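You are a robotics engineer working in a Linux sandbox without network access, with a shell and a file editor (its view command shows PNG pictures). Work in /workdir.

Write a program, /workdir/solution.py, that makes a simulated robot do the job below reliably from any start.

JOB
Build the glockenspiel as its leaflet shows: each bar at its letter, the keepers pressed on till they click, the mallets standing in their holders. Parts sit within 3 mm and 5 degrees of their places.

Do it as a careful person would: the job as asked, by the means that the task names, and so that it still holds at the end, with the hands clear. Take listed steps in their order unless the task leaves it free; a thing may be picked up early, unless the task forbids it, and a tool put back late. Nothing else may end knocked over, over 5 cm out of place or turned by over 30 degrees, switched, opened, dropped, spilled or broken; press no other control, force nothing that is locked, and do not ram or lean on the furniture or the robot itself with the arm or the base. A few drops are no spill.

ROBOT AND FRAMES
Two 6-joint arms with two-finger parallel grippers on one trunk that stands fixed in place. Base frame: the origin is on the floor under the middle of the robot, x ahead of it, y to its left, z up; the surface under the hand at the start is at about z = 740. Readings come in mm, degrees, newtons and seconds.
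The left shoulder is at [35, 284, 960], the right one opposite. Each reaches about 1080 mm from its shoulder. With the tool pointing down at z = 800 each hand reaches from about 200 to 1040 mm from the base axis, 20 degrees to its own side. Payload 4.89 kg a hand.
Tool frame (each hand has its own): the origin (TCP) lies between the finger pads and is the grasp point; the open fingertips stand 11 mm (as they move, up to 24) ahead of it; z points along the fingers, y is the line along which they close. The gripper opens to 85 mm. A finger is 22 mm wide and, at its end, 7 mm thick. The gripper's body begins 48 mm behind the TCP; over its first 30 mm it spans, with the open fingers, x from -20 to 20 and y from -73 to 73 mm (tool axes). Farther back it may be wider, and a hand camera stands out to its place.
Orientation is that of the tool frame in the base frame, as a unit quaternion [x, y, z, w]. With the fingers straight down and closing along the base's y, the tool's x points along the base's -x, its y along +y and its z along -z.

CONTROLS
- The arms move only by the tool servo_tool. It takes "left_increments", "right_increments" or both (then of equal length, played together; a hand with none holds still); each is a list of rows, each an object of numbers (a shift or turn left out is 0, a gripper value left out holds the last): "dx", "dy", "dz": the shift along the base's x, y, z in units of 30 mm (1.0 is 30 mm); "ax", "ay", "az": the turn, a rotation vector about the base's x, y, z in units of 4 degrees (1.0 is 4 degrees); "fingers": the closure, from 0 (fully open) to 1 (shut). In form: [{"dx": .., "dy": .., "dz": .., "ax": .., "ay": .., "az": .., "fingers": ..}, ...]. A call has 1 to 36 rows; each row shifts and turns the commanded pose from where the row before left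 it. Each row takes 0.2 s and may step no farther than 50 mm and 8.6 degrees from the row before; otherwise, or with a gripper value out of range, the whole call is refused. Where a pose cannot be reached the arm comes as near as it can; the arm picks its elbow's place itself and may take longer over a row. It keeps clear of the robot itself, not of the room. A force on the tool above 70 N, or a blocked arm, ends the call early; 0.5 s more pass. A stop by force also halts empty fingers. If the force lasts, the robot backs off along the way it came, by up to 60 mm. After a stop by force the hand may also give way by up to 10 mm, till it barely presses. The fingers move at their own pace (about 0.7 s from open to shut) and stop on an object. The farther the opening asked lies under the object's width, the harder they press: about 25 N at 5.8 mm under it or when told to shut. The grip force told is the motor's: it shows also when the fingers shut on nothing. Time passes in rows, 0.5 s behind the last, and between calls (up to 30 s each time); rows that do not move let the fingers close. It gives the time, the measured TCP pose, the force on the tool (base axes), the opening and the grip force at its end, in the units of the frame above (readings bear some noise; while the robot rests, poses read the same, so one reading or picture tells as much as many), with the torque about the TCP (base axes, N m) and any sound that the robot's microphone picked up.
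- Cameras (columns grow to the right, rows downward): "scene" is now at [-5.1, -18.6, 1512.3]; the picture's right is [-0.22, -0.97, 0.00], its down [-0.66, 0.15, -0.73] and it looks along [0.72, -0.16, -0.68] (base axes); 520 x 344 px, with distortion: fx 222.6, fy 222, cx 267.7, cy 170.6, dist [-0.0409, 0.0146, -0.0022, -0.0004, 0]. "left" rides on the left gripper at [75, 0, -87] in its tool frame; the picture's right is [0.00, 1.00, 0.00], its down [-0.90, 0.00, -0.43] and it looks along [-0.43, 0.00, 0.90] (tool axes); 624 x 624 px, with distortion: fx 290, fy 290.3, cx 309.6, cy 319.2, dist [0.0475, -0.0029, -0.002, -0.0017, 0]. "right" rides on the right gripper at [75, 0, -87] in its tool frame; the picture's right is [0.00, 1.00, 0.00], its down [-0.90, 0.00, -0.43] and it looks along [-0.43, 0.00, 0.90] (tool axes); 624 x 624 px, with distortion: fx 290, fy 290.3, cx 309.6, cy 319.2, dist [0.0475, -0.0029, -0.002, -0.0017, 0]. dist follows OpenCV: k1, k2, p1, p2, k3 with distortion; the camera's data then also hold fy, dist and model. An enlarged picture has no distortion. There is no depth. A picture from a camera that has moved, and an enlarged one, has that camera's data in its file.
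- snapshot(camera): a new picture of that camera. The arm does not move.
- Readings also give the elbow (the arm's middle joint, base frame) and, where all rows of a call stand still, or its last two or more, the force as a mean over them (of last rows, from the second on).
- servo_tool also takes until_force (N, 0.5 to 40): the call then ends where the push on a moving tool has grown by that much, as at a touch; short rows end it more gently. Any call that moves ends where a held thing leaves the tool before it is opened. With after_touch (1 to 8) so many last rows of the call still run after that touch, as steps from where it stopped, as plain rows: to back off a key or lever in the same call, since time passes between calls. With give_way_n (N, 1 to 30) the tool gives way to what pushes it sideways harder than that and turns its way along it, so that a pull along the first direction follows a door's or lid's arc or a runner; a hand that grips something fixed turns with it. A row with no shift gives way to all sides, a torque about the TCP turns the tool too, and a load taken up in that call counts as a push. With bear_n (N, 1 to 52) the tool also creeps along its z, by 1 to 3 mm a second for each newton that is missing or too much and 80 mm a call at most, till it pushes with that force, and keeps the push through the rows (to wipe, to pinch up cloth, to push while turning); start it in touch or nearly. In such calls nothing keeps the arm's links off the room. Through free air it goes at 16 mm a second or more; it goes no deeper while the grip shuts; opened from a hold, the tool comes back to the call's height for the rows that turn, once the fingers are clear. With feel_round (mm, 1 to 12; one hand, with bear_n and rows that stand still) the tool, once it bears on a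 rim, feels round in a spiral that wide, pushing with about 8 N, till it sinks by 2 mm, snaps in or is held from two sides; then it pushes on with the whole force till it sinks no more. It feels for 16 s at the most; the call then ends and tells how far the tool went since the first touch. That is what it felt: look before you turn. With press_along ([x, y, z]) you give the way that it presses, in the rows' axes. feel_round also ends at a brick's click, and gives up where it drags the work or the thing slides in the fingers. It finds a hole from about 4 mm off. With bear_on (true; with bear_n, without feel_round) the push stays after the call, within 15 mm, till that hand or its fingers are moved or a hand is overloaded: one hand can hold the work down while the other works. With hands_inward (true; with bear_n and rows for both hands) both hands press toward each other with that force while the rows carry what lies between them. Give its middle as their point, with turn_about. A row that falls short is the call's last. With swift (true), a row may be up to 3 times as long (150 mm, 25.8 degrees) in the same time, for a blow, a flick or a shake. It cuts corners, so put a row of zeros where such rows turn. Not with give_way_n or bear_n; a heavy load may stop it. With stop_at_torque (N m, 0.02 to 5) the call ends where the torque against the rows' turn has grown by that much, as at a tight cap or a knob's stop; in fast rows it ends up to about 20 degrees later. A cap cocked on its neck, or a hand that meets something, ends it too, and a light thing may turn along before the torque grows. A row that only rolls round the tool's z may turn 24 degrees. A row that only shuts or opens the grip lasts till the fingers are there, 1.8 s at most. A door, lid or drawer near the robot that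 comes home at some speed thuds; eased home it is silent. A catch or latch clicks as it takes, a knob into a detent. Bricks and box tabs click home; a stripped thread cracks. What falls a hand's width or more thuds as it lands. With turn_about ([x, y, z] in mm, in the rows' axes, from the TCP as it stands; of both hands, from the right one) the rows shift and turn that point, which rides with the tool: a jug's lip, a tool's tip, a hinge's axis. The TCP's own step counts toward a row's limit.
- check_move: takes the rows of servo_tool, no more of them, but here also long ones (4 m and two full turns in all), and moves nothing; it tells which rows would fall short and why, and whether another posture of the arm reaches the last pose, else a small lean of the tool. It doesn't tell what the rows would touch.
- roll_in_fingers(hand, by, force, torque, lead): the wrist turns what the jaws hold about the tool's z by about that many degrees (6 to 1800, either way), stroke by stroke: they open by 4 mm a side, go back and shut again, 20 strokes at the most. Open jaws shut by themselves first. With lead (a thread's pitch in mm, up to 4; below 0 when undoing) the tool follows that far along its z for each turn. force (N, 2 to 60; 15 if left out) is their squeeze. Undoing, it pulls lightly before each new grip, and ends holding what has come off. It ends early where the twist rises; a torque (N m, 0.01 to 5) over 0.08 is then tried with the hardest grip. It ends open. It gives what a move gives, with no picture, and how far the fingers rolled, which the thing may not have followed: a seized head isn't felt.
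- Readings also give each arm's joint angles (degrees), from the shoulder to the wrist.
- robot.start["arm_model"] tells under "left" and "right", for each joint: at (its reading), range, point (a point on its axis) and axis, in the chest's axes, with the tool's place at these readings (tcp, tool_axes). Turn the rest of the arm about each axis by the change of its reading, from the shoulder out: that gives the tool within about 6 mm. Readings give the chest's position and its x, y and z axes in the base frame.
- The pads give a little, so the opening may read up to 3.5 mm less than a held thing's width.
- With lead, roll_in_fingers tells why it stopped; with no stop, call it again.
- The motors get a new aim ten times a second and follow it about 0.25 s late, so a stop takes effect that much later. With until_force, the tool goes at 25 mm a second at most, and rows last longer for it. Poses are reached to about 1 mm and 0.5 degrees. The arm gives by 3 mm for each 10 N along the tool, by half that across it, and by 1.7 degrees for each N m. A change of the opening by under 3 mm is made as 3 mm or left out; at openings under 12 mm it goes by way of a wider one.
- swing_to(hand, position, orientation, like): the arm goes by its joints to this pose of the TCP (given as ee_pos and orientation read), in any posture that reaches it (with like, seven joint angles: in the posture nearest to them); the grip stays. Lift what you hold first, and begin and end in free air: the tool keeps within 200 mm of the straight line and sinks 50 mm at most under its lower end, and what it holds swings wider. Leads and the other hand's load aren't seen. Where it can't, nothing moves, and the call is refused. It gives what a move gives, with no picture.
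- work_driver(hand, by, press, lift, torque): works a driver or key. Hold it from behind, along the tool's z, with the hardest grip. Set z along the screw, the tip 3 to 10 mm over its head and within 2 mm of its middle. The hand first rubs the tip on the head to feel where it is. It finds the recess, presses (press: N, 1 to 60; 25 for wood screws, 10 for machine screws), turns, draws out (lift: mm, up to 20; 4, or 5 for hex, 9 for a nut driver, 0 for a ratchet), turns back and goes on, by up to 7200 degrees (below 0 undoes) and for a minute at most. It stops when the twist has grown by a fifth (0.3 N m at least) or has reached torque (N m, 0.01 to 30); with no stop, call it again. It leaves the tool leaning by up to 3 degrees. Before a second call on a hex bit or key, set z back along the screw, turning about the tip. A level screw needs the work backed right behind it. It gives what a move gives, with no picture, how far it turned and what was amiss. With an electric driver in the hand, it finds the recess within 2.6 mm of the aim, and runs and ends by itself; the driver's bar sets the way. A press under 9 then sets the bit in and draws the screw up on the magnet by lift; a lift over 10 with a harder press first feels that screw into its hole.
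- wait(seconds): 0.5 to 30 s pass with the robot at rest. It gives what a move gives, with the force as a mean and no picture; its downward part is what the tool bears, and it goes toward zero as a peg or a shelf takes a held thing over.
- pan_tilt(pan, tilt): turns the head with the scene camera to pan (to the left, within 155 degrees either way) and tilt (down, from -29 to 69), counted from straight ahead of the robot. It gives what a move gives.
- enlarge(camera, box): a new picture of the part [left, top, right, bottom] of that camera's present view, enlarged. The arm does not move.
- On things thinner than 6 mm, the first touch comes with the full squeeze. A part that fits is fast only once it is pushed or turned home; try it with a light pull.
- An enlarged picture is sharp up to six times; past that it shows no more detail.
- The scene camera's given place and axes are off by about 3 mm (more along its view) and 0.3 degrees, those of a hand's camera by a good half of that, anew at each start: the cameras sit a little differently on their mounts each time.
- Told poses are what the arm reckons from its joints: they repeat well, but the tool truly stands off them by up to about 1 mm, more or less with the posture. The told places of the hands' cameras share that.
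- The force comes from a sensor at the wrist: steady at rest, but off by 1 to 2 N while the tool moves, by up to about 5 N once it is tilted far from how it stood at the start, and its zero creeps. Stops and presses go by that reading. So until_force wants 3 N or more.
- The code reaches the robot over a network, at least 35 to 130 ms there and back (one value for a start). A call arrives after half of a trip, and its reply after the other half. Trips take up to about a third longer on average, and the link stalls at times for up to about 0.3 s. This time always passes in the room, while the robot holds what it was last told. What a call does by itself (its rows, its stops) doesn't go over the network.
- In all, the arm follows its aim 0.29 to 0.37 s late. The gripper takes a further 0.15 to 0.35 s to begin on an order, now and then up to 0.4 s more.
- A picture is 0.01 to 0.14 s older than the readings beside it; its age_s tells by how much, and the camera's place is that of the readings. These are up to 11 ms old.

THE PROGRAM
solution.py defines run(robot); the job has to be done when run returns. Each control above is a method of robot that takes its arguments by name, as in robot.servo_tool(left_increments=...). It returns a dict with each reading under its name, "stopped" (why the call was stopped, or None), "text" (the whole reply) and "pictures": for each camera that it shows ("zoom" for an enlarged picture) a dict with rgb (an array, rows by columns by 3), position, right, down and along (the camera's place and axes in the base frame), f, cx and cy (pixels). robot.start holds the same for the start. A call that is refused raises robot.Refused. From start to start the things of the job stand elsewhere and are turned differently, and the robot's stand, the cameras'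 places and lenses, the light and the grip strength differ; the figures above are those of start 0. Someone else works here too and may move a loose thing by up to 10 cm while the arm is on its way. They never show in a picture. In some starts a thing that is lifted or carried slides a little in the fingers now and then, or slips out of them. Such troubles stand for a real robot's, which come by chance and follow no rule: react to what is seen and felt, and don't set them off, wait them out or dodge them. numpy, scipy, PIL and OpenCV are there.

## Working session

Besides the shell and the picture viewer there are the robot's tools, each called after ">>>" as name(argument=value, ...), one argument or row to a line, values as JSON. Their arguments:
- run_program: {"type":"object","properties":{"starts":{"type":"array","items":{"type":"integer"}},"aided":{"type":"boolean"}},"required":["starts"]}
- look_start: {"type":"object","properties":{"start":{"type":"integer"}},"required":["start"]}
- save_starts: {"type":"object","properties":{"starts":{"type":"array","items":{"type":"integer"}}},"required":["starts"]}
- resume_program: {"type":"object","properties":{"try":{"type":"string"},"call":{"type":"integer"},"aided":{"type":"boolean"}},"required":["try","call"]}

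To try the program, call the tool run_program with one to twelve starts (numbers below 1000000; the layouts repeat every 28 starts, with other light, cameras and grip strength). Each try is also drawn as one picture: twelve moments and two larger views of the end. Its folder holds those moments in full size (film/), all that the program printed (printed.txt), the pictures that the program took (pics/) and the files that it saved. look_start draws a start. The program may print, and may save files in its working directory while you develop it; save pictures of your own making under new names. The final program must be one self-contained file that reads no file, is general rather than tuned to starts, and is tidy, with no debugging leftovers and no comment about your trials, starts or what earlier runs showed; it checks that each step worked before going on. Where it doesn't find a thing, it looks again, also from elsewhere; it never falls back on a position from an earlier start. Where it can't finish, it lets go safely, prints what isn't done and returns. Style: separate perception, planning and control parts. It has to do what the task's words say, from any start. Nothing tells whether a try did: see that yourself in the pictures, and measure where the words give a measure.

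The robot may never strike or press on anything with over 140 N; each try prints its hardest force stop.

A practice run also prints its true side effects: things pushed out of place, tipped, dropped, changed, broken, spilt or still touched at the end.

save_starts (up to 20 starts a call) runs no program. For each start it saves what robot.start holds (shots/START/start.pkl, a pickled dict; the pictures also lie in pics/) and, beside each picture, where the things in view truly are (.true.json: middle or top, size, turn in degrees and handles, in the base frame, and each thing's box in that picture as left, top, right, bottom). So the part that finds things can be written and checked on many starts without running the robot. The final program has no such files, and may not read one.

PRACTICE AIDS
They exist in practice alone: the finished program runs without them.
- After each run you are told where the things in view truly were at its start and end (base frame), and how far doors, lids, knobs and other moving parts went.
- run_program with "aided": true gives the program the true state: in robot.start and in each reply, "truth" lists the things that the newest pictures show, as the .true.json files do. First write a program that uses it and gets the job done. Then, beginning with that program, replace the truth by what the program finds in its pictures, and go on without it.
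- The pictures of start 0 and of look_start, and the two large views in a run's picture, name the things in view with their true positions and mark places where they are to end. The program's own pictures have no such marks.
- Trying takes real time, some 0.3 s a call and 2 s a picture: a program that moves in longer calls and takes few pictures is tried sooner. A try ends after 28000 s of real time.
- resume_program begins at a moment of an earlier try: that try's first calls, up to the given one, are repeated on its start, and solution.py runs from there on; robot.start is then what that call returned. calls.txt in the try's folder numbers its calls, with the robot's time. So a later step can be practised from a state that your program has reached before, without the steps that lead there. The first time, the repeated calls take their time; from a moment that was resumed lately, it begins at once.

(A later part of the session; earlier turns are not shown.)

```bash
cd /workdir && cat src/g_job.py
```

```text
# =============================================================================
# The job
# =============================================================================
TRIES = 12
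CARRY_Z, OVER_MALLETS_Z, LANE_X = 62.0, 250.0, -145.0
OVERVIEWS = ((830, -160), (830, -380), (700, -250), (800, 0))
CALIBRATION_VIEWS = ((0, 0, 0), (80, 0, 0), (0, -32, 0), (0, -10, 25), (-60, -10, 0))
SURVEYS = (lattice((-165, -20), (-300, -20, 260)).reshape(-1, 3),
           lattice((-260, -90, 30), (-400, -160, 120, 360)).reshape(-1, 3))
QUARTERS = [box(85, 110, 0) + (x, y, 0) for x in (-85, 55) for y in (-95, 95)]
PECKS = {FELT: ((0, 0), (2, 0), (-2, 0)),
         MALLET: ((0, 0), (2, 0), (-2, 0), (0, 2), (0, -2), (2, 2), (-2, 2), (2, -2), (-2, -2))}
LETTER_ROW = box(18, 148, 0) + LETTERS.mean(0)


class Builder:
    """Finds each part, brings it to its seat and checks it there."""

    def __init__(self, robot):
        self.microphone = Microphone()
        self.hands = {side: Hand(robot, side, self.microphone) for side in ("right", "left")}
        self.hand = self.hands["right"]
        self.frame = pose((0, 0, ROUGH_TABLE_HEIGHT - TABLE_Z))
        self.loose, self.rack_slots, self.filled = [], [], []
        self.planner = Planner(list(self.hands.values()), self.loose, self.filled)
        self.held = None

    # ---- getting about ----
    def level(self, z):
        return self.frame[2, 3] + z

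    def clear_height(self):
        return self.level(OVER_MALLETS_Z if self.planner.balls else CARRY_Z + 10)

    def park(self, hand):
        hand.travel(pose((480, 480 * np.sign(hand.reach.base[1]), 1020)), self.clear_height() + 40, gap=0)

    def use(self, hand):
        if hand is not self.hand:
            self.park(self.hand)
            self.hand = hand

    def view(self, point, distance, yaw=0.0):
        """Brings a camera over the point; the hand in use does it unless the other has to lean much less."""
        if length((point - self.frame[:3, 3])[:2]) < 330:
            distance = max(distance, self.clear_height() + 111 - point[2])
        views = {hand: viewpoint(hand.reach, point, distance, yaw) for hand in self.hands.values()}
        self.use(min(views, key=lambda hand: tilt(views[hand]) + 10 * (hand is not self.hand)))
        self.hand.travel(views[self.hand], self.clear_height())

    # ---- the frame ----
    def find_frame(self):
        """Seeks the frame from several places; tells whether it was found."""
        for x, y in OVERVIEWS:
            point = np.array([x, y * -np.sign(self.hand.reach.base[1]), self.level(0)])
            self.hand.travel(viewpoint(self.hand.reach, point, 390 if self.planner.balls else 340), self.clear_height())
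            frame = search_frame(self.hand.look(box(400, 400, 0) + point), self.level(0))
            if frame is not None:
                self.frame = frame
                return True
        return False

    def calibrate_camera(self, hand):
        """Looks at the letters from several sides, for the camera's mounting, its colours and the frame's height."""
        self.use(hand)
        side = np.sign(hand.reach.base[1])
        point, pictures = place(self.frame, (-80, 40 * side, 0)), []
        for yaw, pitch, roll in CALIBRATION_VIEWS:
            hand.move(viewpoint(hand.reach, point, 210, yaw, pitch, -side * roll))
            pictures.append(hand.look(place(self.frame, LETTER_ROW)))
        hand.mount, self.frame = calibrate(pictures, self.frame)
        hand.gains = colour_gains(pictures[0], self.frame)

    def track(self):
        """Takes the frame's pose anew from its letters; tells whether they showed."""
        frame = track_frame(self.hand.look(place(self.frame, LETTER_ROW)), self.frame)
        if frame is not None:
            self.frame = frame
        return frame is not None

    def check_frame(self):
        """Looks whether the frame stands where it did, and seeks it if not."""
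        for _ in range(2):
            self.view(place(self.frame, LETTERS.mean(0)), 260)
            if self.track() or not self.find_frame():
                return

    # ---- finding parts ----
    def is_seated(self, part):
        """Whether this is one of the parts that are already in."""
        seats = [self.frame @ seat.pose for seat in self.filled if seat.kind.family == part.kind.family]
        return any(length(part.picture.at_height(part.middle, seat[2, 3]) - seat[:3, 3]) < 12
                   and (part.kind not in BARS or abs(part.pose[:3, 0] @ seat[:3, 0]) > 0.99) for seat in seats)

    def note(self, parts):
        """Adds these to the loose parts, in place of poorer sightings of the same ones."""
        for part in parts:
            known = [other for other in self.loose
                     if other.kind.family == part.kind.family and length((other.middle - part.middle)[:2]) < 10]
            if not self.is_seated(part) and all(part.support > other.support - 0.1 for other in known):
                self.loose[:] = [other for other in self.loose if other not in known] + [part]

    def look_from_side(self, bar):
        """Looks at a bar on its edge from the robot's side of it, for its true height and for its face."""
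        where = bar.pose @ pose(yaw=180 * (bar.pose[0, 1] > 0))
        heading = angles(where)[0]
        self.view(place(pose(bar.middle, heading), (0, 130, 0)), 200, (heading + 90) % 180 - 90)
        return fit_from_side(self.hand.look(bar.surroundings(25)), bar.kind, where)

    def examine(self, hint):
        """Looks closely at a place where a part was seen; gives the part that is there, if any."""
        self.loose.remove(hint)
        self.view(hint.middle, 170 + 0.45 * hint.kind.size)
        area = hint.surroundings(50 if hint.kind.family == "edge" else 25)
        parts = find_parts(self.hand.look(area), self.frame, area, hint.kind)
        self.note(parts)
        parts = [part for part in parts if part in self.loose and part.kind is hint.kind]
        if not parts:
            return None
        part = min(parts, key=lambda part: length(part.middle - hint.middle))
        self.loose.remove(part)
        if part.kind.family == "edge":
            return self.look_from_side(part)
        part = grounded(part, self.frame[2, 3])
        if part.kind is KEEPER and tilt(part.pose) < 45 and shows_hole(part):
            part.pose = part.pose @ pose(pitch=180)
        return part

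    def locate(self, seat, near):
        """Finds a loose part for the seat, first where one was seen, then all over the table."""
        kinds = (seat.kind, ON_EDGE.get(seat.kind, seat.kind))
        views = [(kind, point, yaw + turn) for turn in (0, -40) for kind in dict.fromkeys(kinds)
                 for points, yaw in zip(SURVEYS, (0, 20))
                 for point in sorted(place(self.frame, points), key=lambda point: length(point - near))]
        while True:
            for _ in range(12):
                hints = [part for part in self.loose if part.kind in kinds]
                if not hints:
                    break
                part = self.examine(min(hints, key=lambda hint: (hint.support < 0.7, length(hint.middle - near))))
                if part:
                    return part
            if not views:
                raise Lost(f"no {seat.kind.name} is to be seen")
            kind, point, yaw = views.pop(0)
            self.view(point, 300, yaw)
            for area in (QUARTERS if kind is KEEPER else [box(170, 210, 0)]) + point:
                self.note(find_parts(self.hand.look(area), self.frame, area, kind))

    # ---- handling parts ----
    def take(self, move):
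        """Looks at the part once more from close by, grips it and lifts it a little."""
        hand, kind = move.hand, move.kind
        self.use(hand)
        hand.travel(move.start @ move.hold @ pose((0, 0, 30)), self.clear_height(), gap=kind.width + PLAY)
        level = np.abs(move.start[2, :3])
        picture = hand.look(Part(kind, move.start).surroundings(8))
        spread = np.r_[1.5 - 1.2 * level, 0.1 + 1.0 * level] * (0.02 if kind is FELT else 1, 1, 1, 1, 1, 1)
        part = fit_part(picture, kind, move.start, spread, 3.0)
        if part.support <= 0.33 * share_in_view(part):
            raise Trouble(f"the {kind.name} is no longer where it was")
        grip = part.pose @ move.hold
        hand.settle(grip @ pose((0, 0, 30)))
        unloaded = hand.force[2]
        self.planner.blocked.append(grip)
        if hand.feel(grip[:3, 3] - hand.pose[:3, 3], 5, step=2) > np.clip(move.slack, 1.5, 4):
            raise Trouble(f"something is in the way of the fingers at the {kind.name}")
        if not hand.reading["stopped"]:
            hand.settle(grip)
        hand.set_gap(0)
        if not hand.holds(kind):
            raise Trouble(f"the fingers missed the {kind.name}")
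        grip = hand.pose
        hand.feel((0, 0, 16), 12, step=4)
        if unloaded - hand.force[2] > 4.5:
            hand.move(grip)
            raise Trouble(f"the {kind.name} does not come along")
        self.planner.blocked.clear()
        self.planner.shoves.clear()
        move.hold = inverse(part.pose) @ grip
        move.hold[1, 3] = 0
        self.held = move
        self.check_grip(kind)
        if kind in BARS and abs(part.foot - self.level(RACK_Z)) < 2:
            self.rack_slots.append(part.pose)

    def carry(self, move, end):
        """Brings the held part to `end`, or as far over it as its way calls for; its lowest point keeps one level."""
        hand, kind = move.hand, move.kind
        level = max(self.level(carry_height(move, self.frame, hand.pose, end @ move.hold)), Part(kind, end).foot)

        def levelled(where):
            return resting(kind, where @ inverse(move.hold), level) @ move.hold

        start = levelled(hand.pose)
        hand.follow([*glide(hand.pose, start), *map(levelled, glide(start, levelled(end @ move.hold)))])
        self.check_grip(kind)

    def line_up(self, move, end):
        """Brings the held part low over the mat to before the frame: a mallet as it lies, the others to their seats."""
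        now = inverse(self.frame) @ move.hand.pose @ inverse(move.hold)
        if move.kind is FELT or over_plate(now[:3, 3]):
            return
        if move.kind is MALLET or now[0, 3] > LANE_X + 30:
            self.carry(move, self.frame @ shifted(now, (LANE_X - now[0, 3], 0, 0)))
        if move.kind is not MALLET:
            self.carry(move, self.frame @ shifted(end, (LANE_X - end[0, 3], 0, 0)))

    def check_grip(self, kind):
        if not self.hand.holds(kind):
            raise Trouble(f"the {kind.name} slipped out of the fingers")

    def measure_hold(self, move):
        """Sees how the part now sits in the fingers."""
        hand = move.hand
        guess = Part(move.kind, hand.pose @ inverse(move.hold))
        part = fit_held(hand.look(guess.surroundings(8)), move.kind, guess.pose, hand.gap)
        move.hold = inverse(part.pose) @ hand.pose

    def sight(self, move, end):
        """Holds the part where the camera also shows the frame's letters, and measures both."""
        hand = move.hand
        camera = (end @ move.hold @ hand.camera_in_hand)[:3, 3]
        places = [resting(move.kind, self.frame @ shifted(end, (-back, 0, 0)), self.level(CARRY_Z))
                  for back in np.arange(0, 141, 20) + max(camera[0] + 112, 0)]
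        letters = place(self.frame, LETTERS)
        places.sort(key=lambda over: hand.would_show(shifted(over @ move.hold, (10, 0, 0)), letters).sum() < 4)
        for over in places[:4]:
            self.carry(move, over)
            if self.track():
                return self.stand_mallet(move, end) if move.kind is MALLET else self.measure_hold(move)
        raise Trouble("the frame's letters do not show")

    def measure_end(self, move, guess, margin):
        """Sees where the held mallet's lower end is."""
        part = fit_mallet_end(move.hand.look(Part(MALLET_FOOT, guess).surroundings(margin)), guess)
        if part.support < 0.4:
            raise Trouble("the mallet's end does not show")
        move.hold = inverse(part.pose) @ move.hand.pose

    def stand_mallet(self, move, end):
        """Stands the mallet on the plate before the holders, and measures where its end is."""
        hand = move.hand
        self.measure_end(move, hand.pose @ inverse(move.hold), 45)
        self.carry(move, self.frame @ shifted(end, (-60 - end[0, 3], 0, 0)))
        hand.move(raised(hand.pose, 25 - CARRY_Z))
        if not 4 < hand.feel((0, 0, -40), 3, step=1.5) < 26:
            raise Trouble("the mallet does not meet the plate")
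        self.track()
        self.measure_end(move, resting(MALLET, hand.pose @ inverse(move.hold), self.level(0)), 20)
        hand.move(raised(hand.pose, HOLDER_Z + 12))

    def lower(self, seat, home):
        """Lowers the held part into its seat, feeling for the way in; tells whether it went in."""
        hand, above = self.hand, raised(home, seat.depth + 3)
        hand.travel(above, hand.pose[2, 3] - 1)
        on_pins = seat.kind not in PECKS
        for x, y in PECKS.get(seat.kind, [(0, 0)]):
            self.check_grip(seat.kind)
            if hand.pose[2, 3] < above[2, 3] - 5:
                hand.move(raised(hand.pose, above[2, 3] - hand.pose[2, 3]))
            hand.settle(shifted(above, self.frame[:3, :3] @ (x, y, 0)))
            hand.feel((0, 0, -seat.depth - 6), seat.push)
            if seat.kind is FELT:
                self.work_in(seat)
            if on_pins and hand.pose[2, 3] - home[2, 3] > seat.slack:
                hand.bear(10, feel_round=4)
            if hand.pose[2, 3] - home[2, 3] < seat.slack:
                return seat.kind is not MALLET or self.is_in_holder(seat)
        return False

    def work_in(self, seat):
        """Slides the felt against its channel's ends and near wall, so that no edge of it stays on a rim."""
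        along, down = (self.frame @ seat.pose)[:3, 0], np.array([0, 0, -8])
        for way in (6 * along, down, -11 * along, down, -3 * self.frame[:3, 0], down):
            self.hand.feel(way, 4)

    def is_in_holder(self, seat):
        holder = self.frame @ raised(seat.pose, MALLET_END)
        return holds_shaft(self.hand.look(place(holder, box(20, 20, 0) + (0, 0, HOLDER_Z))), holder)

    def insert(self, move, seat):
        """Puts the held part into its seat and lets go; a keeper is pressed till it clicks."""
        end = inverse(self.frame) @ move.end
        self.line_up(move, end)
        for _ in range(3):
            self.sight(move, end)
            if self.lower(seat, self.frame @ end @ move.hold):
                break
        else:
            raise Trouble("it does not go in")
        if seat.kind is MALLET:
            self.planner.balls.append(place(seat.pose, (0, 0, MALLET_HEAD)))
        for force in (22, 30):
            if seat.kind is KEEPER and self.clicks_lacking() >= 0:
                self.hand.bear(force)
        self.release(seat.kind)

    def keepers(self):
        return [seat for seat in self.filled if seat.kind is KEEPER]

    def clicks_lacking(self):
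        return len(self.keepers()) - self.microphone.fast

    def secure_keepers(self):
        """Presses on the keepers with the shut fingertips, the newest first, till all have clicked and stay on."""
        for seat in itertools.islice(itertools.cycle(self.keepers()[::-1]), TRIES):
            if self.clicks_lacking() <= 0:
                return
            hand, end = self.planner.to_press(self.frame, self.frame @ seat.pose @ pose((0, 0, 7)))
            self.use(hand)
            hand.travel(raised(end, 12), self.clear_height(), gap=0)
            hand.settle(raised(end, 12))
            hand.feel((0, 0, -16), 5)
            hand.bear(35)
            hand.move(raised(hand.pose, 45))

    def shove(self, part):
        """Pushes a part that can't be gripped as it lies a little way on, with the shut fingertips."""
        hand, beside, way = self.planner.to_shove(part, self.frame)
        self.use(hand)
        hand.travel(raised(beside, 30), self.clear_height(), gap=0)
        hand.settle(raised(beside, 30))
        hand.feel((0, 0, -30), 4, step=1.5)
        hand.move(raised(hand.pose, 1.5))
        hand.feel(way, 8, step=2)
        hand.move(hand.pose @ pose((0, 0, 45)))
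        self.loose.append(Part(part.kind, shifted(part.pose, way / 2)))

    def spots(self, kind):
        return free_spots(kind, self.frame, self.rack_slots, self.loose)

    def put_down(self, move):
        """Sets the held part down at the end of its transfer, by touch."""
        self.carry(move, move.end)
        self.measure_hold(move)
        home = move.end @ move.hold
        move.hand.move(raised(home, 15))
        move.hand.feel((0, 0, -19), 3, step=1.5)
        self.release(move.kind)
        self.loose.append(Part(move.kind, move.end))

    def release(self, kind):
        """Opens the fingers a little and backs off along them."""
        self.held = None
        self.hand.set_gap(max(kind.width, self.hand.gap) + (5 if kind in BARS else PLAY))
        self.hand.move(self.hand.pose @ pose((0, 0, 60 if kind is MALLET else 40)))

    def let_go(self):
        """After trouble: puts down what the hand still holds; what it has lost is to be sought before its like."""
        move, hand, self.held = self.held, self.hand, None
        if move and hand.holds(move.kind):
            ends = [move.start, *(end for spot in self.spots(move.kind) for end in twins(move.kind, spot))]
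            move.end = min(ends, key=lambda end: self.planner.strain(hand, self.frame, end @ move.hold))
            self.put_down(move)
            return
        if move:
            self.loose[:] = [part for part in self.loose if part.kind is not move.kind]
        if hand.squeezes:
            hand.set_gap(hand.gap + PLAY)
            hand.move(hand.pose @ pose((0, 0, 40)))

    # ---- seats ----
    def is_filled(self, seat):
        """Looks, if need be from two places, whether the seat's part sits in it."""
        for point, distance in checking_views(seat):
            self.view(place(self.frame, point), distance)
            self.track()
            due = Part(seat.kind, self.frame @ seat.pose)
            if sits(self.hand.look(due.surroundings(20 if seat.kind is MALLET else 10)), seat.kind, due.pose):
                return True
        return False

    def put_in(self, move, seat):
        """Takes the part and seats it; a click or a look has to bear that out."""
        self.take(move)
        self.insert(move, seat)
        if not (seat.kind is KEEPER and self.clicks_lacking() < 0 or self.is_filled(seat)):
            if seat.kind is MALLET:
                self.planner.balls.pop()
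            self.loose.append(Part(seat.kind, self.frame @ seat.pose))
            raise Trouble("it does not sit right")
        self.filled.append(seat)
        if seat.kind is KEEPER:
            self.secure_keepers()

    def advance(self, part, seat):
        """Brings the part into its seat, or else to where it is easier to take."""
        if len(self.planner.blocked) > 3:
            self.shove(part)
        elif move := self.planner.to_seat(part, self.frame, seat):
            self.put_in(move, seat)
        elif move := self.planner.to_spot(part, self.frame, seat, self.spots(part.kind)):
            self.take(move)
            self.put_down(move)
        else:
            self.shove(part)

    def fill(self, seat):
        """Works at the seat till its part is in; after trouble, the frame and the part are sought anew."""
        near, upset = place(self.frame, seat.pose[:3, 3] * (0, 2, 0) + (-120, 0, 0)), False
        for _ in range(TRIES):
            try:
                if upset:
                    self.let_go()
                    self.check_frame()
                self.advance(self.locate(seat, near), seat)
                upset = False
            except Trouble as trouble:
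                print(f"{seat.name}: {trouble}")
                upset = True
            if seat in self.filled:
                return
            near = self.hand.pose[:3, 3]
        raise Trouble(f"the {seat.name} could not be put in")

    def ease_upright(self, head, lean):
        """Guides a leaning mallet's head to its place with the fingers loosely round it, so that it stands free."""
        hand, clear = self.hand, pose((0, 0, 30))
        around = leaning_back(hand.reach, head, pose((0, 0, -6), bearing(lean) % 180 - 90))
        hand.travel(shifted(around, lean) @ clear, self.clear_height(), gap=27)
        hand.settle(shifted(around, lean) @ clear)
        hand.move(shifted(around, lean), pace=10)
        hand.move(shifted(around, -0.2 * lean), pace=1.5)
        hand.settle(around)
        hand.move(around @ clear, pace=5)

    def straighten_mallets(self):
        """Looks at the mallets' heads, from two places by turns, and eases each mallet off the wall of its holder."""
        for attempt in range(TRIES):
            self.hand.set_gap(0)
            self.view(place(self.frame, (-25, -115 + 15 * (attempt % 2), 100)), 260)
            self.track()
            heads = place(self.frame, self.planner.balls)
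            picture = self.hand.look(np.vstack([box(35, 35, 0) + head for head in heads]))
            lean, head = max(((head_offset(picture, head), head) for head in heads), key=lambda pair: length(pair[0]))
            if length(lean) < 3.5:
                return
            if length(lean) < 18:
                self.ease_upright(head, lean)
        raise Trouble("a mallet does not stand upright")

    def prepare(self):
        self.park(self.hands["left"])
        self.hand.set_gap(0)
        if not self.find_frame():
            raise Lost("the frame is not to be seen")
        for side in ("left", "right"):
            self.calibrate_camera(self.hands[side])

    def build(self):
        self.prepare()
        for seat in SEATS:
            self.fill(seat)
        self.straighten_mallets()
        if self.clicks_lacking() > 0:
            raise Trouble("a keeper has not clicked")

    def withdraw(self):
        """Puts down anything still held, or failing that lets go of it, and takes the hand away from the work."""
        for step in (self.let_go, self.let_go, partial(self.park, self.hand)):
            with suppress(Trouble):
                step()


def run(robot):
    builder = Builder(robot)
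    try:
        builder.build()
        print("The glockenspiel is built.")
    except (Trouble, Lost) as trouble:
        print(f"Not finished: {trouble}.")
        for seat in SEATS:
            if seat not in builder.filled:
                print(f"Not put in: {seat.name}.")
    builder.withdraw()
```

```bash
cd /workdir && cat src/a_base.py src/b_kit.py
```

```text
"""Builds the glockenspiel of the leaflet: felts, bars, keepers, mallets.

Units are mm, degrees and newtons. A pose is a 4 x 4 matrix in the base frame.
A hand's pose is that of its shut fingertips; unturned, the fingers point down
and close along y, and the camera rides on the -x side.
"""
import itertools
from contextlib import suppress
from dataclasses import dataclass, replace
from functools import partial

import cv2
import numpy as np
from scipy import ndimage
from scipy.optimize import least_squares
from scipy.spatial.transform import Rotation


class Trouble(Exception):
    """A step did not go as planned."""


class Lost(Exception):
    """A thing is nowhere to be seen."""


# =============================================================================
# Geometry
# =============================================================================
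def pose(xyz=(0, 0, 0), yaw=0.0, pitch=0.0, roll=0.0):
    result = np.eye(4)
    result[:3, :3] = Rotation.from_euler("ZXY", [yaw, roll, pitch], degrees=True).as_matrix()
    result[:3, 3] = xyz
    return result


def angles(where):
    """Yaw, pitch and roll of a pose."""
    yaw, roll, pitch = Rotation.from_matrix(where[:3, :3]).as_euler("ZXY", degrees=True)
    return np.array([yaw, pitch, roll])


def tilt(where):
    """The angle between a pose's z axis and the upright."""
    return np.degrees(np.arccos(np.clip(where[2, 2], -1, 1)))


def bearing(vector):
    """The yaw at which a vector points."""
    return np.degrees(np.arctan2(vector[1], vector[0]))


def nudged(where, change):
    """The pose after a shift along and a turn about its own axes."""
    step = np.eye(4)
    step[:3, :3] = Rotation.from_rotvec(change[3:], degrees=True).as_matrix()
    step[:3, 3] = change[:3]
    return where @ step


def shifted(where, shift):
    return pose(shift) @ where


def raised(where, height):
    return shifted(where, (0, 0, height))


def place(where, points):
    return np.asarray(points, float) @ where[:3, :3].T + where[:3, 3]


def difference(start, end):
    """Shift and rotation vector, in base axes, from one pose to another."""
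    turn = Rotation.from_matrix(end[:3, :3] @ start[:3, :3].T).as_rotvec(degrees=True)
    return end[:3, 3] - start[:3, 3], turn


def lattice(xs, ys, zs=(0.0,)):
    return np.stack(np.meshgrid(xs, ys, zs, indexing="ij"), -1).astype(float)


inverse = np.linalg.inv
length = np.linalg.norm


def box(half_x, half_y, half_z):
    return lattice((-half_x, half_x), (-half_y, half_y), (-half_z, half_z)).reshape(-1, 3)


def ring(radius, z, x=0.0):
    turn = np.linspace(0, 2 * np.pi, max(4 * round(1.3 * radius), 12), endpoint=False)
    return np.stack([x + radius * np.cos(turn), radius * np.sin(turn), np.full(len(turn), z)], 1)


# =============================================================================
# The robot's hand
# =============================================================================
FINGERTIP = 23.6
FULL_GAP = 85.0
SERVO_SHIFT, SERVO_TURN = 1.0, 0.5
TCP_IN_HAND = pose((0, 0, FINGERTIP), pitch=180)
HAND_BODY = np.vstack([lattice((-93, -66), (-25, 0, 25), (109,)).reshape(-1, 3),
                       lattice((-20, 20), (-60, 60), (71,)).reshape(-1, 3), [[58, -25, 89], [58, 25, 89]]])
PLAY = 7.0


def finger_points(gap):
    """Points, in the hand's axes, of the pads, of the way they close and of the fingers behind them."""
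    pad = lattice(np.linspace(-11, 11, 7), (-2.5, 0, 3.5, 7), (0, 5, 10)).reshape(-1, 3)
    back = lattice(np.linspace(-8, 8, 5), (10, 13), (7, 15, 25)).reshape(-1, 3)
    finger = np.vstack([pad, back]) + (0, gap / 2, gap ** 2 / 1000)
    return np.vstack([finger, finger * (1, -1, 1)])


# =============================================================================
# The kit. The frame's origin lies on its plate amid the pins; its x points
# away from the letters and its y towards the low C. Felts and bars lie along
# their own x; keepers and mallets stand along their own z. A bar that has come
# to stand on its edge is a kind of its own: it hangs from its origin and faces y.
# =============================================================================
@dataclass(frozen=True, eq=False)
class Kind:
    """A sort of part: `solids` are convex point sets, `marks` flat figures on it."""
    family: str
    name: str
    width: float
    solids: tuple
    marks: tuple = ()

    @property
    def corners(self):
        return np.vstack(self.solids)

    @property
    def size(self):
        return np.ptp(self.corners, axis=0).max()


NOTES = ("low C", "D", "E", "F", "G", "A", "B", "high C")
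DOT_TINTS = np.array([[1.33, -0.17], [0.68, -1.05], [0.23, -1.6], [-0.52, -0.98],
                      [-0.92, 0.0], [-0.22, 0.8], [0.78, 0.85], [0.45, 0.25]])
BAR_LENGTHS = 160 * 2 ** (-np.array([0, 2, 4, 5, 7, 9, 11, 12]) / 24)
HOLE_OFFSETS = 0.276 * BAR_LENGTHS
STATIONS = 133.0 - 38.0 * np.arange(8)
PINS = np.c_[np.r_[HOLE_OFFSETS, -HOLE_OFFSETS], np.r_[STATIONS, STATIONS]]
HOLDERS = np.array([[22, -180.7], [-30, -180.7]])
TAPER = 0.05
LETTERS = np.array([[-88.74, 133.78, 0], [-86.60, 95.68, 0], [-84.54, 57.91, 0],
                    [-81.59, 20.08, 0], [-80.55, -18.48, 0], [-78.73, -56.61, 0],
                    [-76.23, -94.31, 0], [-74.15, -132.09, 0]])
ROUGH_TABLE_HEIGHT = 740.0
LEAFLET_X = 170.0
TABLE_Z, MAT_Z, RACK_Z, CHANNEL_Z, FELT_Z, HOLDER_Z, PIN_Z = -21.0, -13.0, -5.0, 19.0, 29.0, 30.0, 43.0

FELT = Kind("felt", "felt strip", 10, (box(150, 5, 5),))
BARS = tuple(Kind("bar", f"{note} bar", 25, (box(span / 2, 12.5, 2.5),),
                  (ring(8, 2.5), ring(2.5, 2.5, -hole), ring(2.5, 2.5, hole), box(span / 2, 12.5, 0) + [0, 0, 2.5]))
             for note, span, hole in zip(NOTES, BAR_LENGTHS, HOLE_OFFSETS))
ON_EDGE = {bar: Kind("edge", bar.name, 5, (box(span / 2, 2.5, 12.5) - [0, 0, 12.5],), (box(span / 2, 2.5, 0),))
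           for bar, span in zip(BARS, BAR_LENGTHS)}
KEEPER = Kind("keeper", "keeper", 13, (np.vstack([ring(6.5, -7), ring(6.5, 5), ring(4.2, 7)]),))
MALLET_HEAD, MALLET_END = 75.0, -132.0
MALLET = Kind("mallet", "mallet", 8,
              (np.vstack([ring(11 * np.cos(a), MALLET_HEAD + 11 * np.sin(a)) for a in np.radians(range(-85, 90, 10))]),
               np.vstack([ring(4, MALLET_HEAD - 11), ring(4, MALLET_END + 1), ring(3, MALLET_END)])))
MALLET_FOOT = replace(MALLET, solids=(np.minimum(MALLET.solids[1], (4, 4, MALLET_END + 25)),))


@dataclass(eq=False)
class Part:
    """A part as it was seen; `support` is the share of its outline that the picture bears out."""
    kind: Kind
    pose: np.ndarray
    support: float = 1.0
    picture: object = None

    @property
    def middle(self):
        return self.pose[:3, 3]

    @property
    def corners(self):
        return place(self.pose, self.kind.corners)

    @property
    def foot(self):
        return self.corners[:, 2].min()

    def contains(self, points):
        """Which of these points lie within the part's own box."""
        local = place(inverse(self.pose), points)
        return np.all((local > self.kind.corners.min(0)) & (local < self.kind.corners.max(0)), axis=-1)

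    def surroundings(self, margin):
        """The corners of a level box around the part."""
        low, high = self.corners.min(0), self.corners.max(0)
        return box(*((high - low) / 2 + (margin, margin, 0))) + (low + high) / 2


@dataclass(frozen=True, eq=False)
class Seat:
    """A part's place in the frame.

    The part is guided over the last `depth` mm, and is in if under the force `push` it lacks at most `slack` mm.
    """
    name: str
    kind: Kind
    pose: np.ndarray
    depth: float
    slack: float
    push: float


SEATS = (Seat("far felt strip", FELT, pose((49, 0, CHANNEL_Z + 5), 87.22), 4, 1.5, 4),
         Seat("near felt strip", FELT, pose((-49, 0, CHANNEL_Z + 5), 92.78), 4, 1.5, 4),
         *(Seat(bar.name, bar, pose((0, y, FELT_Z + 2.5)), 14, 3.5, 7) for bar, y in zip(BARS, STATIONS)),
         *(Seat(f"keeper of {note}", KEEPER, pose((x, y, FELT_Z + 12.2)), 9, 4, 7)
           for note, x, y in zip(NOTES, HOLE_OFFSETS, STATIONS)),
         Seat("far mallet", MALLET, pose((*HOLDERS[0], -MALLET_END)), 30, 8, 4),
         Seat("near mallet", MALLET, pose((*HOLDERS[1], -MALLET_END)), 30, 8, 4))


def over_plate(points, margin=0.0):
    """Whether points, given in the frame's axes, lie over its plate."""
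    x, y = points[..., 0], points[..., 1]
    return (np.abs(x) - TAPER * y < 90 + margin) & (np.abs(y + 20) < 180 + margin)


def ground(points, seats):
    """The height of the mat, the frame and the parts in these seats under points given in the frame's axes."""
    def around(places, radius):
        return length(points[:, None, :2] - places, axis=2).min(1) < radius

    across = np.where(np.abs(points[:, 1]) < 158, np.abs(points[:, 0]) - TAPER * points[:, 1], np.inf)
    heights = np.select([around(PINS, 4), around(HOLDERS, 11), np.abs(across - 49) < 7.5, np.abs(across - 43) < 16,
                         over_plate(points)], [PIN_Z, HOLDER_Z, CHANNEL_Z + 4, CHANNEL_Z, 0], MAT_Z)
    for seat in seats:
        covered = np.all(np.abs(place(inverse(seat.pose), points)[:, :2]) < seat.kind.corners[:, :2].max(0), axis=1)
        heights[covered] = np.maximum(heights[covered], place(seat.pose, seat.kind.corners)[:, 2].max())
    return heights


def skyline(points):
    """The height that the hand's body or a carried part has to keep at points given in the frame's axes."""
    across = np.where(over_plate(points, 10), np.abs(points[:, 0]), np.inf)
    return np.select([across < 65, across < 95], [PIN_Z + 10, FELT_Z + 10], 15)
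```

```bash
cd /workdir && cat src/f_move.py && cat dev.py && cat ed.py && cat e12.py && cat fl.sh
```

```text
# =============================================================================
# Control
# =============================================================================
class Microphone:
    """Counts the keepers that are fast: each clicks as it takes, and pops if it comes off again."""

    def __init__(self):
        self.fast = 0

    def listen(self, reply):
        for line in reply["text"].splitlines():
            if line.startswith("heard"):
                self.fast += line.count("snap") + line.count("click") - line.count("pop")
        return reply


class Hand:
    """One arm with its gripper and camera."""

    def __init__(self, robot, side, microphone):
        self.robot, self.side, self.microphone = robot, side, microphone
        self.reading = robot.start
        self.reach = Reach(robot.start["arm_model"][side], np.array(robot.start["chest position"]))
        self.mount, self.gains = np.zeros(6), np.ones(3)
        self.first_picture = Picture(robot.start["pictures"][side])
        self.camera_in_hand = inverse(self.pose) @ self.first_picture.camera

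    @property
    def pose(self):
        tcp = pose(self.reading[f"{self.side}_ee_pos"])
        tcp[:3, :3] = Rotation.from_quat(self.reading[f"{self.side}_orientation"]).as_matrix()
        return tcp @ inverse(TCP_IN_HAND)

    @property
    def gap(self):
        return self.reading[f"{self.side}_finger_gap"]

    @property
    def force(self):
        return np.array(self.reading[f"{self.side}_ft_force"])

    def order(self, control, **arguments):
        try:
            return self.microphone.listen(control(**arguments))
        except self.robot.Refused as refusal:
            raise Trouble(f"the robot refused: {refusal}") from refusal

    def as_first_seen(self, where, points):
        """Points that stand to the first picture as these would to a picture taken from `where`."""
        return place(self.first_picture.camera @ inverse(where @ self.camera_in_hand), points)

    def would_show(self, where, points):
        return self.first_picture.shows(self.as_first_seen(where, points))

    def look(self, points):
        """An enlarged picture of that part of the view which holds these points."""
        pixels = self.first_picture.pixels(self.as_first_seen(self.pose, points))
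        size = np.array(self.first_picture.rgb.shape[1::-1])
        low, high = np.clip(pixels.min(0) - 8, 0, size), np.clip(pixels.max(0) + 8, 0, size)
        side = np.clip((high - low).max(), size.min() / 6, size.min())
        corner = np.clip((low + high - side) / 2, 0, size - side)
        window = [int(edge) for edge in (*corner, *(corner + side))]
        reply = self.order(self.robot.enlarge, camera=self.side, box=window)
        return Picture(reply["pictures"]["zoom"], self.mount, self.gains)

    def play(self, rows, **options):
        """Runs rows in as many calls as they need; tells whether a force stopped them."""
        for done in range(0, len(rows), 36):
            options[f"{self.side}_increments"] = rows[done:done + 36]
            self.reading = self.order(self.robot.servo_tool, **options)
            if self.reading["stopped"]:
                return True
        return False

    def rows_through(self, poses):
        tcps = [where @ TCP_IN_HAND for where in (self.pose, *poses)]
        return [row(*difference(a, b)) for a, b in zip(tcps, tcps[1:])]

    def follow(self, path, gap=None):
        """Goes through free air along these poses, a row for each."""
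        rows = self.rows_through([self.reach.drawn_in(where) for where in path])
        if gap is not None:
            rows[0]["fingers"] = 1 - gap / FULL_GAP
        if self.play(rows):
            raise Trouble(f"a move was stopped: {self.reading['stopped']}")

    def move(self, *targets, gap=None, pace=PACE):
        """Glides to each of these poses in turn."""
        self.follow([where for ends in zip((self.pose, *targets), targets) for where in glide(*ends, pace)], gap)

    def travel(self, target, height, gap=None):
        """Goes up to this height, across, and down to the target."""
        start = self.pose
        corners = [raised(end, height - end[2, 3]) for end in (start, target) if end[2, 3] < height - 2]
        self.move(*corners, target, gap=gap)

    def settle(self, target):
        """Takes out what is left of the way to the target, in the servo's smallest steps."""
        if length(difference(self.pose, target)[0]) > 6:
            self.move(target)
        for _ in range(4):
            shift, turn = difference(self.pose @ TCP_IN_HAND, target @ TCP_IN_HAND)
            if length(shift) > 8:
                raise Trouble(f"the {self.side} hand does not get to its place")
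            shift = np.round(shift / SERVO_SHIFT) * SERVO_SHIFT * (np.abs(shift) > 0.6 * SERVO_SHIFT)
            turn = np.round(turn / SERVO_TURN) * SERVO_TURN * (np.abs(turn) > 0.6 * SERVO_TURN)
            if not (shift.any() or turn.any()):
                return
            self.play([row(shift, turn), {}])

    def set_gap(self, gap):
        self.play([{"fingers": 1 - gap / FULL_GAP}])

    @property
    def squeezes(self):
        return self.reading[f"{self.side}_gripper_force"] > 5

    def holds(self, kind):
        return self.squeezes and kind.width - 4 < self.gap < kind.width + 2.5

    def feel(self, way, force, step=1.0):
        """Goes this way till it meets that force; tells how many mm of the way are left."""
        goal, count = self.pose[:3, 3] + way, int(np.ceil(length(way) / step))
        self.play([row(np.divide(way, count))] * count, until_force=force)
        return (goal - self.pose[:3, 3]) @ way / length(way)

    def bear(self, force, **options):
        """Pushes straight down with this force for a second."""
        self.play([{}] * 5, bear_n=force, press_along=[0, 0, -1], **options)


def row(shift, turn=(0, 0, 0)):
    values = [*np.divide(shift, 30), *np.divide(turn, 4)]
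    return {name: float(value) for name, value in zip(("dx", "dy", "dz", "ax", "ay", "az"), values)}
import pickle, sys, os, traceback
from PIL import Image
np.set_printoptions(precision=2,suppress=True,linewidth=250)
def show(p): return np.r_[p[:3,3],angles(p)]
LOG=open('log.txt','w'); CALLS=[0]; B=[None]; NP=[0]
def log(*a): print('[%d]'%CALLS[0],*a,file=LOG,flush=True)
def loc(p):
    import warnings
    with warnings.catch_warnings():
        warnings.simplefilter('ignore'); return show(inverse(B[0].frame)@p)
class Proxy:
    def __init__(s,r): s.r=r; s.start=r.start; s.Refused=r.Refused
    def __getattr__(s,n):
        f=getattr(s.r,n)
        def g(**k):
            rep=f(**k); CALLS[0]+=1
            if n!='servo_tool' and 'heard' in rep['text']: log('     ',n,[l for l in rep['text'].split('\n') if 'heard' in l])
            if n=='servo_tool':
                side='left' if 'left_increments' in k else 'right'; rows=k[side+'_increments']
                opts={a:b for a,b in k.items() if 'increments' not in a and a!='press_along'}
                extra=[l for l in rep['text'].split('\n') if l and not l.startswith(('t:','left_','right_','chest','head','right joints','left joints'))]
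                if opts or extra or (len(rows)==1 and 'fingers' in rows[0]):
                    h=B[0].hands[side]; h.reading=rep
                    log('    ',side[0],len(rows),opts,loc(h.pose),'F',h.force,'T',np.array(rep[side+'_ft_torque'])*10,'gap',h.gap,rep[side+'_gripper_force'],' | '.join(extra)[:330])
            return rep
        return g
def overlay(part,tag,guess=None):
    p=part.picture; im=np.clip(p.rgb*1.2,0,255).astype(np.uint8).copy()
    for w,c in ((guess,(255,0,255)),(part.pose,(0,255,0))):
        if w is None: continue
        for u in p.pixels(place(w,outline(p,part.kind,w)[0])): cv2.circle(im,(int(round(u[0])),int(round(u[1]))),1,c,-1)
    cv2.putText(im,'%d %s %.2f'%(CALLS[0],tag,part.support),(5,22),0,0.7,(255,255,0),2)
    Image.fromarray(im).save('o%04d_%s.jpg'%(CALLS[0],tag),quality=85)
_fit=fit_part
def fit_part(picture,kind,guess,spread,reach=4.0):
    part=_fit(picture,kind,guess,spread,reach); who=sys._getframe(1).f_code.co_name
    if who in ('take','carry','sits','grounded','fit_held'):
        d=inverse(guess)@part.pose
        log('  fit',who,kind.name,'s%.2f'%part.support,loc(part.pose),'d',np.r_[d[:3,3],Rotation.from_matrix(d[:3,:3]).as_rotvec(degrees=True)],'off %.1f'%offset(part,guess))
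        overlay(part,who,guess)
    return part
_fme=fit_mallet_end
def fit_mallet_end(picture,guess):
    part=_fme(picture,guess); d=inverse(guess)@part.pose
    log('  fit end s%.2f'%part.support,loc(part.pose),'d',np.r_[d[:3,3],Rotation.from_matrix(d[:3,:3]).as_rotvec(degrees=True)],'tip',loc(part.pose@pose((0,0,MALLET_END)))[:3])
    overlay(replace(part,kind=MALLET_FOOT),'end',guess); return part
_hs=holds_shaft
def holds_shaft(picture,holder):
    r=_hs(picture,holder)
    log('  shaft',r,[float(np.median(picture.colours(place(holder, lattice((x,), (-1.5, 0, 1.5), heights)[0]))[..., 1])) for x, heights in ((-2, HOLDER_Z + np.arange(-1, 2)), (-11, np.arange(14, 25)))]); return r
_sits=sits
def sits(picture,kind,where):
    r=_sits(picture,kind,where)
    if kind is FELT: log('  sits',r,np.array([np.median(np.add(*tints(Plan(picture, where @ pose((a, 0, 5)), h, 2, 0.25).rgb))) for a,h in ((0,146),(-151.5,.25),(151.5,.25),(-150.5,.25),(150.5,.25))]))
    return r
_ffs=fit_from_side
def fit_from_side(picture,kind,guess):
    part=_ffs(picture,kind,guess); log('  side s%.2f'%part.support,loc(guess),'->',loc(part.pose)); overlay(part,'side',guess); return part
def wrap(name,before=None,after=None):
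    f=getattr(Builder,name)
    def g(s,*a,**k):
        if before: before(s,*a)
        r=f(s,*a,**k)
        if after: after(s,r,*a)
        return r
    setattr(Builder,name,g)
_init=Builder.__init__
def init(s,robot):
    B[0]=s; st=dict(globals().get('START',robot.start)); st.pop('truth',None)
    st['pictures']={k:{**v,'rgb':np.zeros((*np.shape(v['rgb'])[:2],1),np.uint8)[:,:,:0]} for k,v in st['pictures'].items()}
    pickle.dump(st,open('start.pkl','wb')); _init(s,Proxy(robot))
Builder.__init__=init
def save(s,seat):
    log('SEAT',seat.name,'t',s.hand.reading['t'])
    pickle.dump(dict(frame=s.frame,loose=[(KINDS.index(p.kind),p.pose,p.support) for p in s.loose],slots=s.rack_slots,filled=len(s.filled),hand=s.hand.side,
        cal={k:(h.mount,h.gains) for k,h in s.hands.items()}),open('state_%d.pkl'%CALLS[0],'wb'))
KINDS=[FELT,*BARS,KEEPER,MALLET,*ON_EDGE.values()]
wrap('fill',save)
wrap('ease_upright',lambda s,h,l: log('  ease',place(inverse(s.frame),h),l))
_ho=head_offset
def head_offset(p,h):
    r=_ho(p,h); log('   head',r); return r
wrap('take',lambda s,m,*a: log('  take',m.hand.side,'cost %.0f'%m.cost,loc(m.start@m.hold),'->',loc(m.end@m.hold)))
wrap('calibrate_camera',None,lambda s,r,h: log('cal',h.side,h.mount,h.gains,show(s.frame)))
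wrap('track',None,lambda s,r,*a: log('  track',r,show(s.frame)[:4]))
wrap('examine',None,lambda s,r,h: log('  examine',h.kind.name,loc(h.pose)[:3],'s%.2f'%h.support,'->',r and loc(r.pose)))
_print=print
def print(*a,**k):
    _print(*a,**k)
    if 'file' not in k: log('PRINT',*a)
_move=Hand.move
def mv(s,*a,**k):
    _move(s,*a,**k)
    lag=s.pose[:3,3]-s.reach.drawn_in(a[-1])[:3,3]
    if length(lag)>2.5 and sys._getframe(1).f_code.co_name!='release': log('     lag',lag,'spare %.0f %.0f'%(s.reach.spare(a[-1]),s.reach.spare(s.pose)),s.reading[s.side+'_joint angles'])
Hand.move=mv
_look=Hand.look
def lk(s,pts):
    p=_look(s,pts); Image.fromarray(np.clip(p.rgb*1.2,0,255).astype(np.uint8)).save('p%04d.jpg'%CALLS[0],quality=85)
    pickle.dump((p.told,p.camera,p.focal,p.middle,s.gains,B[0].frame,s.pose),open('p%04d.pkl'%CALLS[0],'wb')); return p
Hand.look=lk
def sub(f,a,b,n=1):
    f='/workdir/'+f
    s=open(f).read(); assert s.count(a)>=1,(f,a); open(f,'w').write(s.replace(a,b) if n==0 else s.replace(a,b,n))
def cut(f,a,b,new=''):
    f='/workdir/'+f
    s=open(f).read(); i=s.index(a); j=s.index(b,i); open(f,'w').write(s[:i]+new+s[j:])
import random
TRIES=2
SEATS=SEATS[:2]
Builder.straighten_mallets=lambda s: None
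_mh=Builder.measure_hold
RND=[None]; DONE=set()
def mh(s,move):
    _mh(s,move)
    if RND[0] is None: RND[0]=random.Random(int(s.frame[0,3]*1000))
    if len(s.filled) not in DONE:
        DONE.add(len(s.filled))
        a,b=RND[0].choice((-3.5,-2,-2,0,2,2,3.5)),RND[0].choice((-1,1,1.5,2))
        w=move.end[:3,:3].T@(s.frame[:3,:3]@(b,a,0)); move.hold=pose(w)@move.hold; log('DEV along',a,'far',b)
Builder.measure_hold=mh
for d in "$@"; do echo $d; awk '/DEV/{p=1} /SEAT/{p=0} p' $d/log.txt | grep -E "DEV|until|sits|track|PRINT" | sed -E "s/ T \[.*gap/ g/; s/stopped in row ([0-9]+).*/STOP \1/; s/\{'until_force': ([0-9]+)\}/u\1/; s/ +/ /g" | cut -c1-110; done
```

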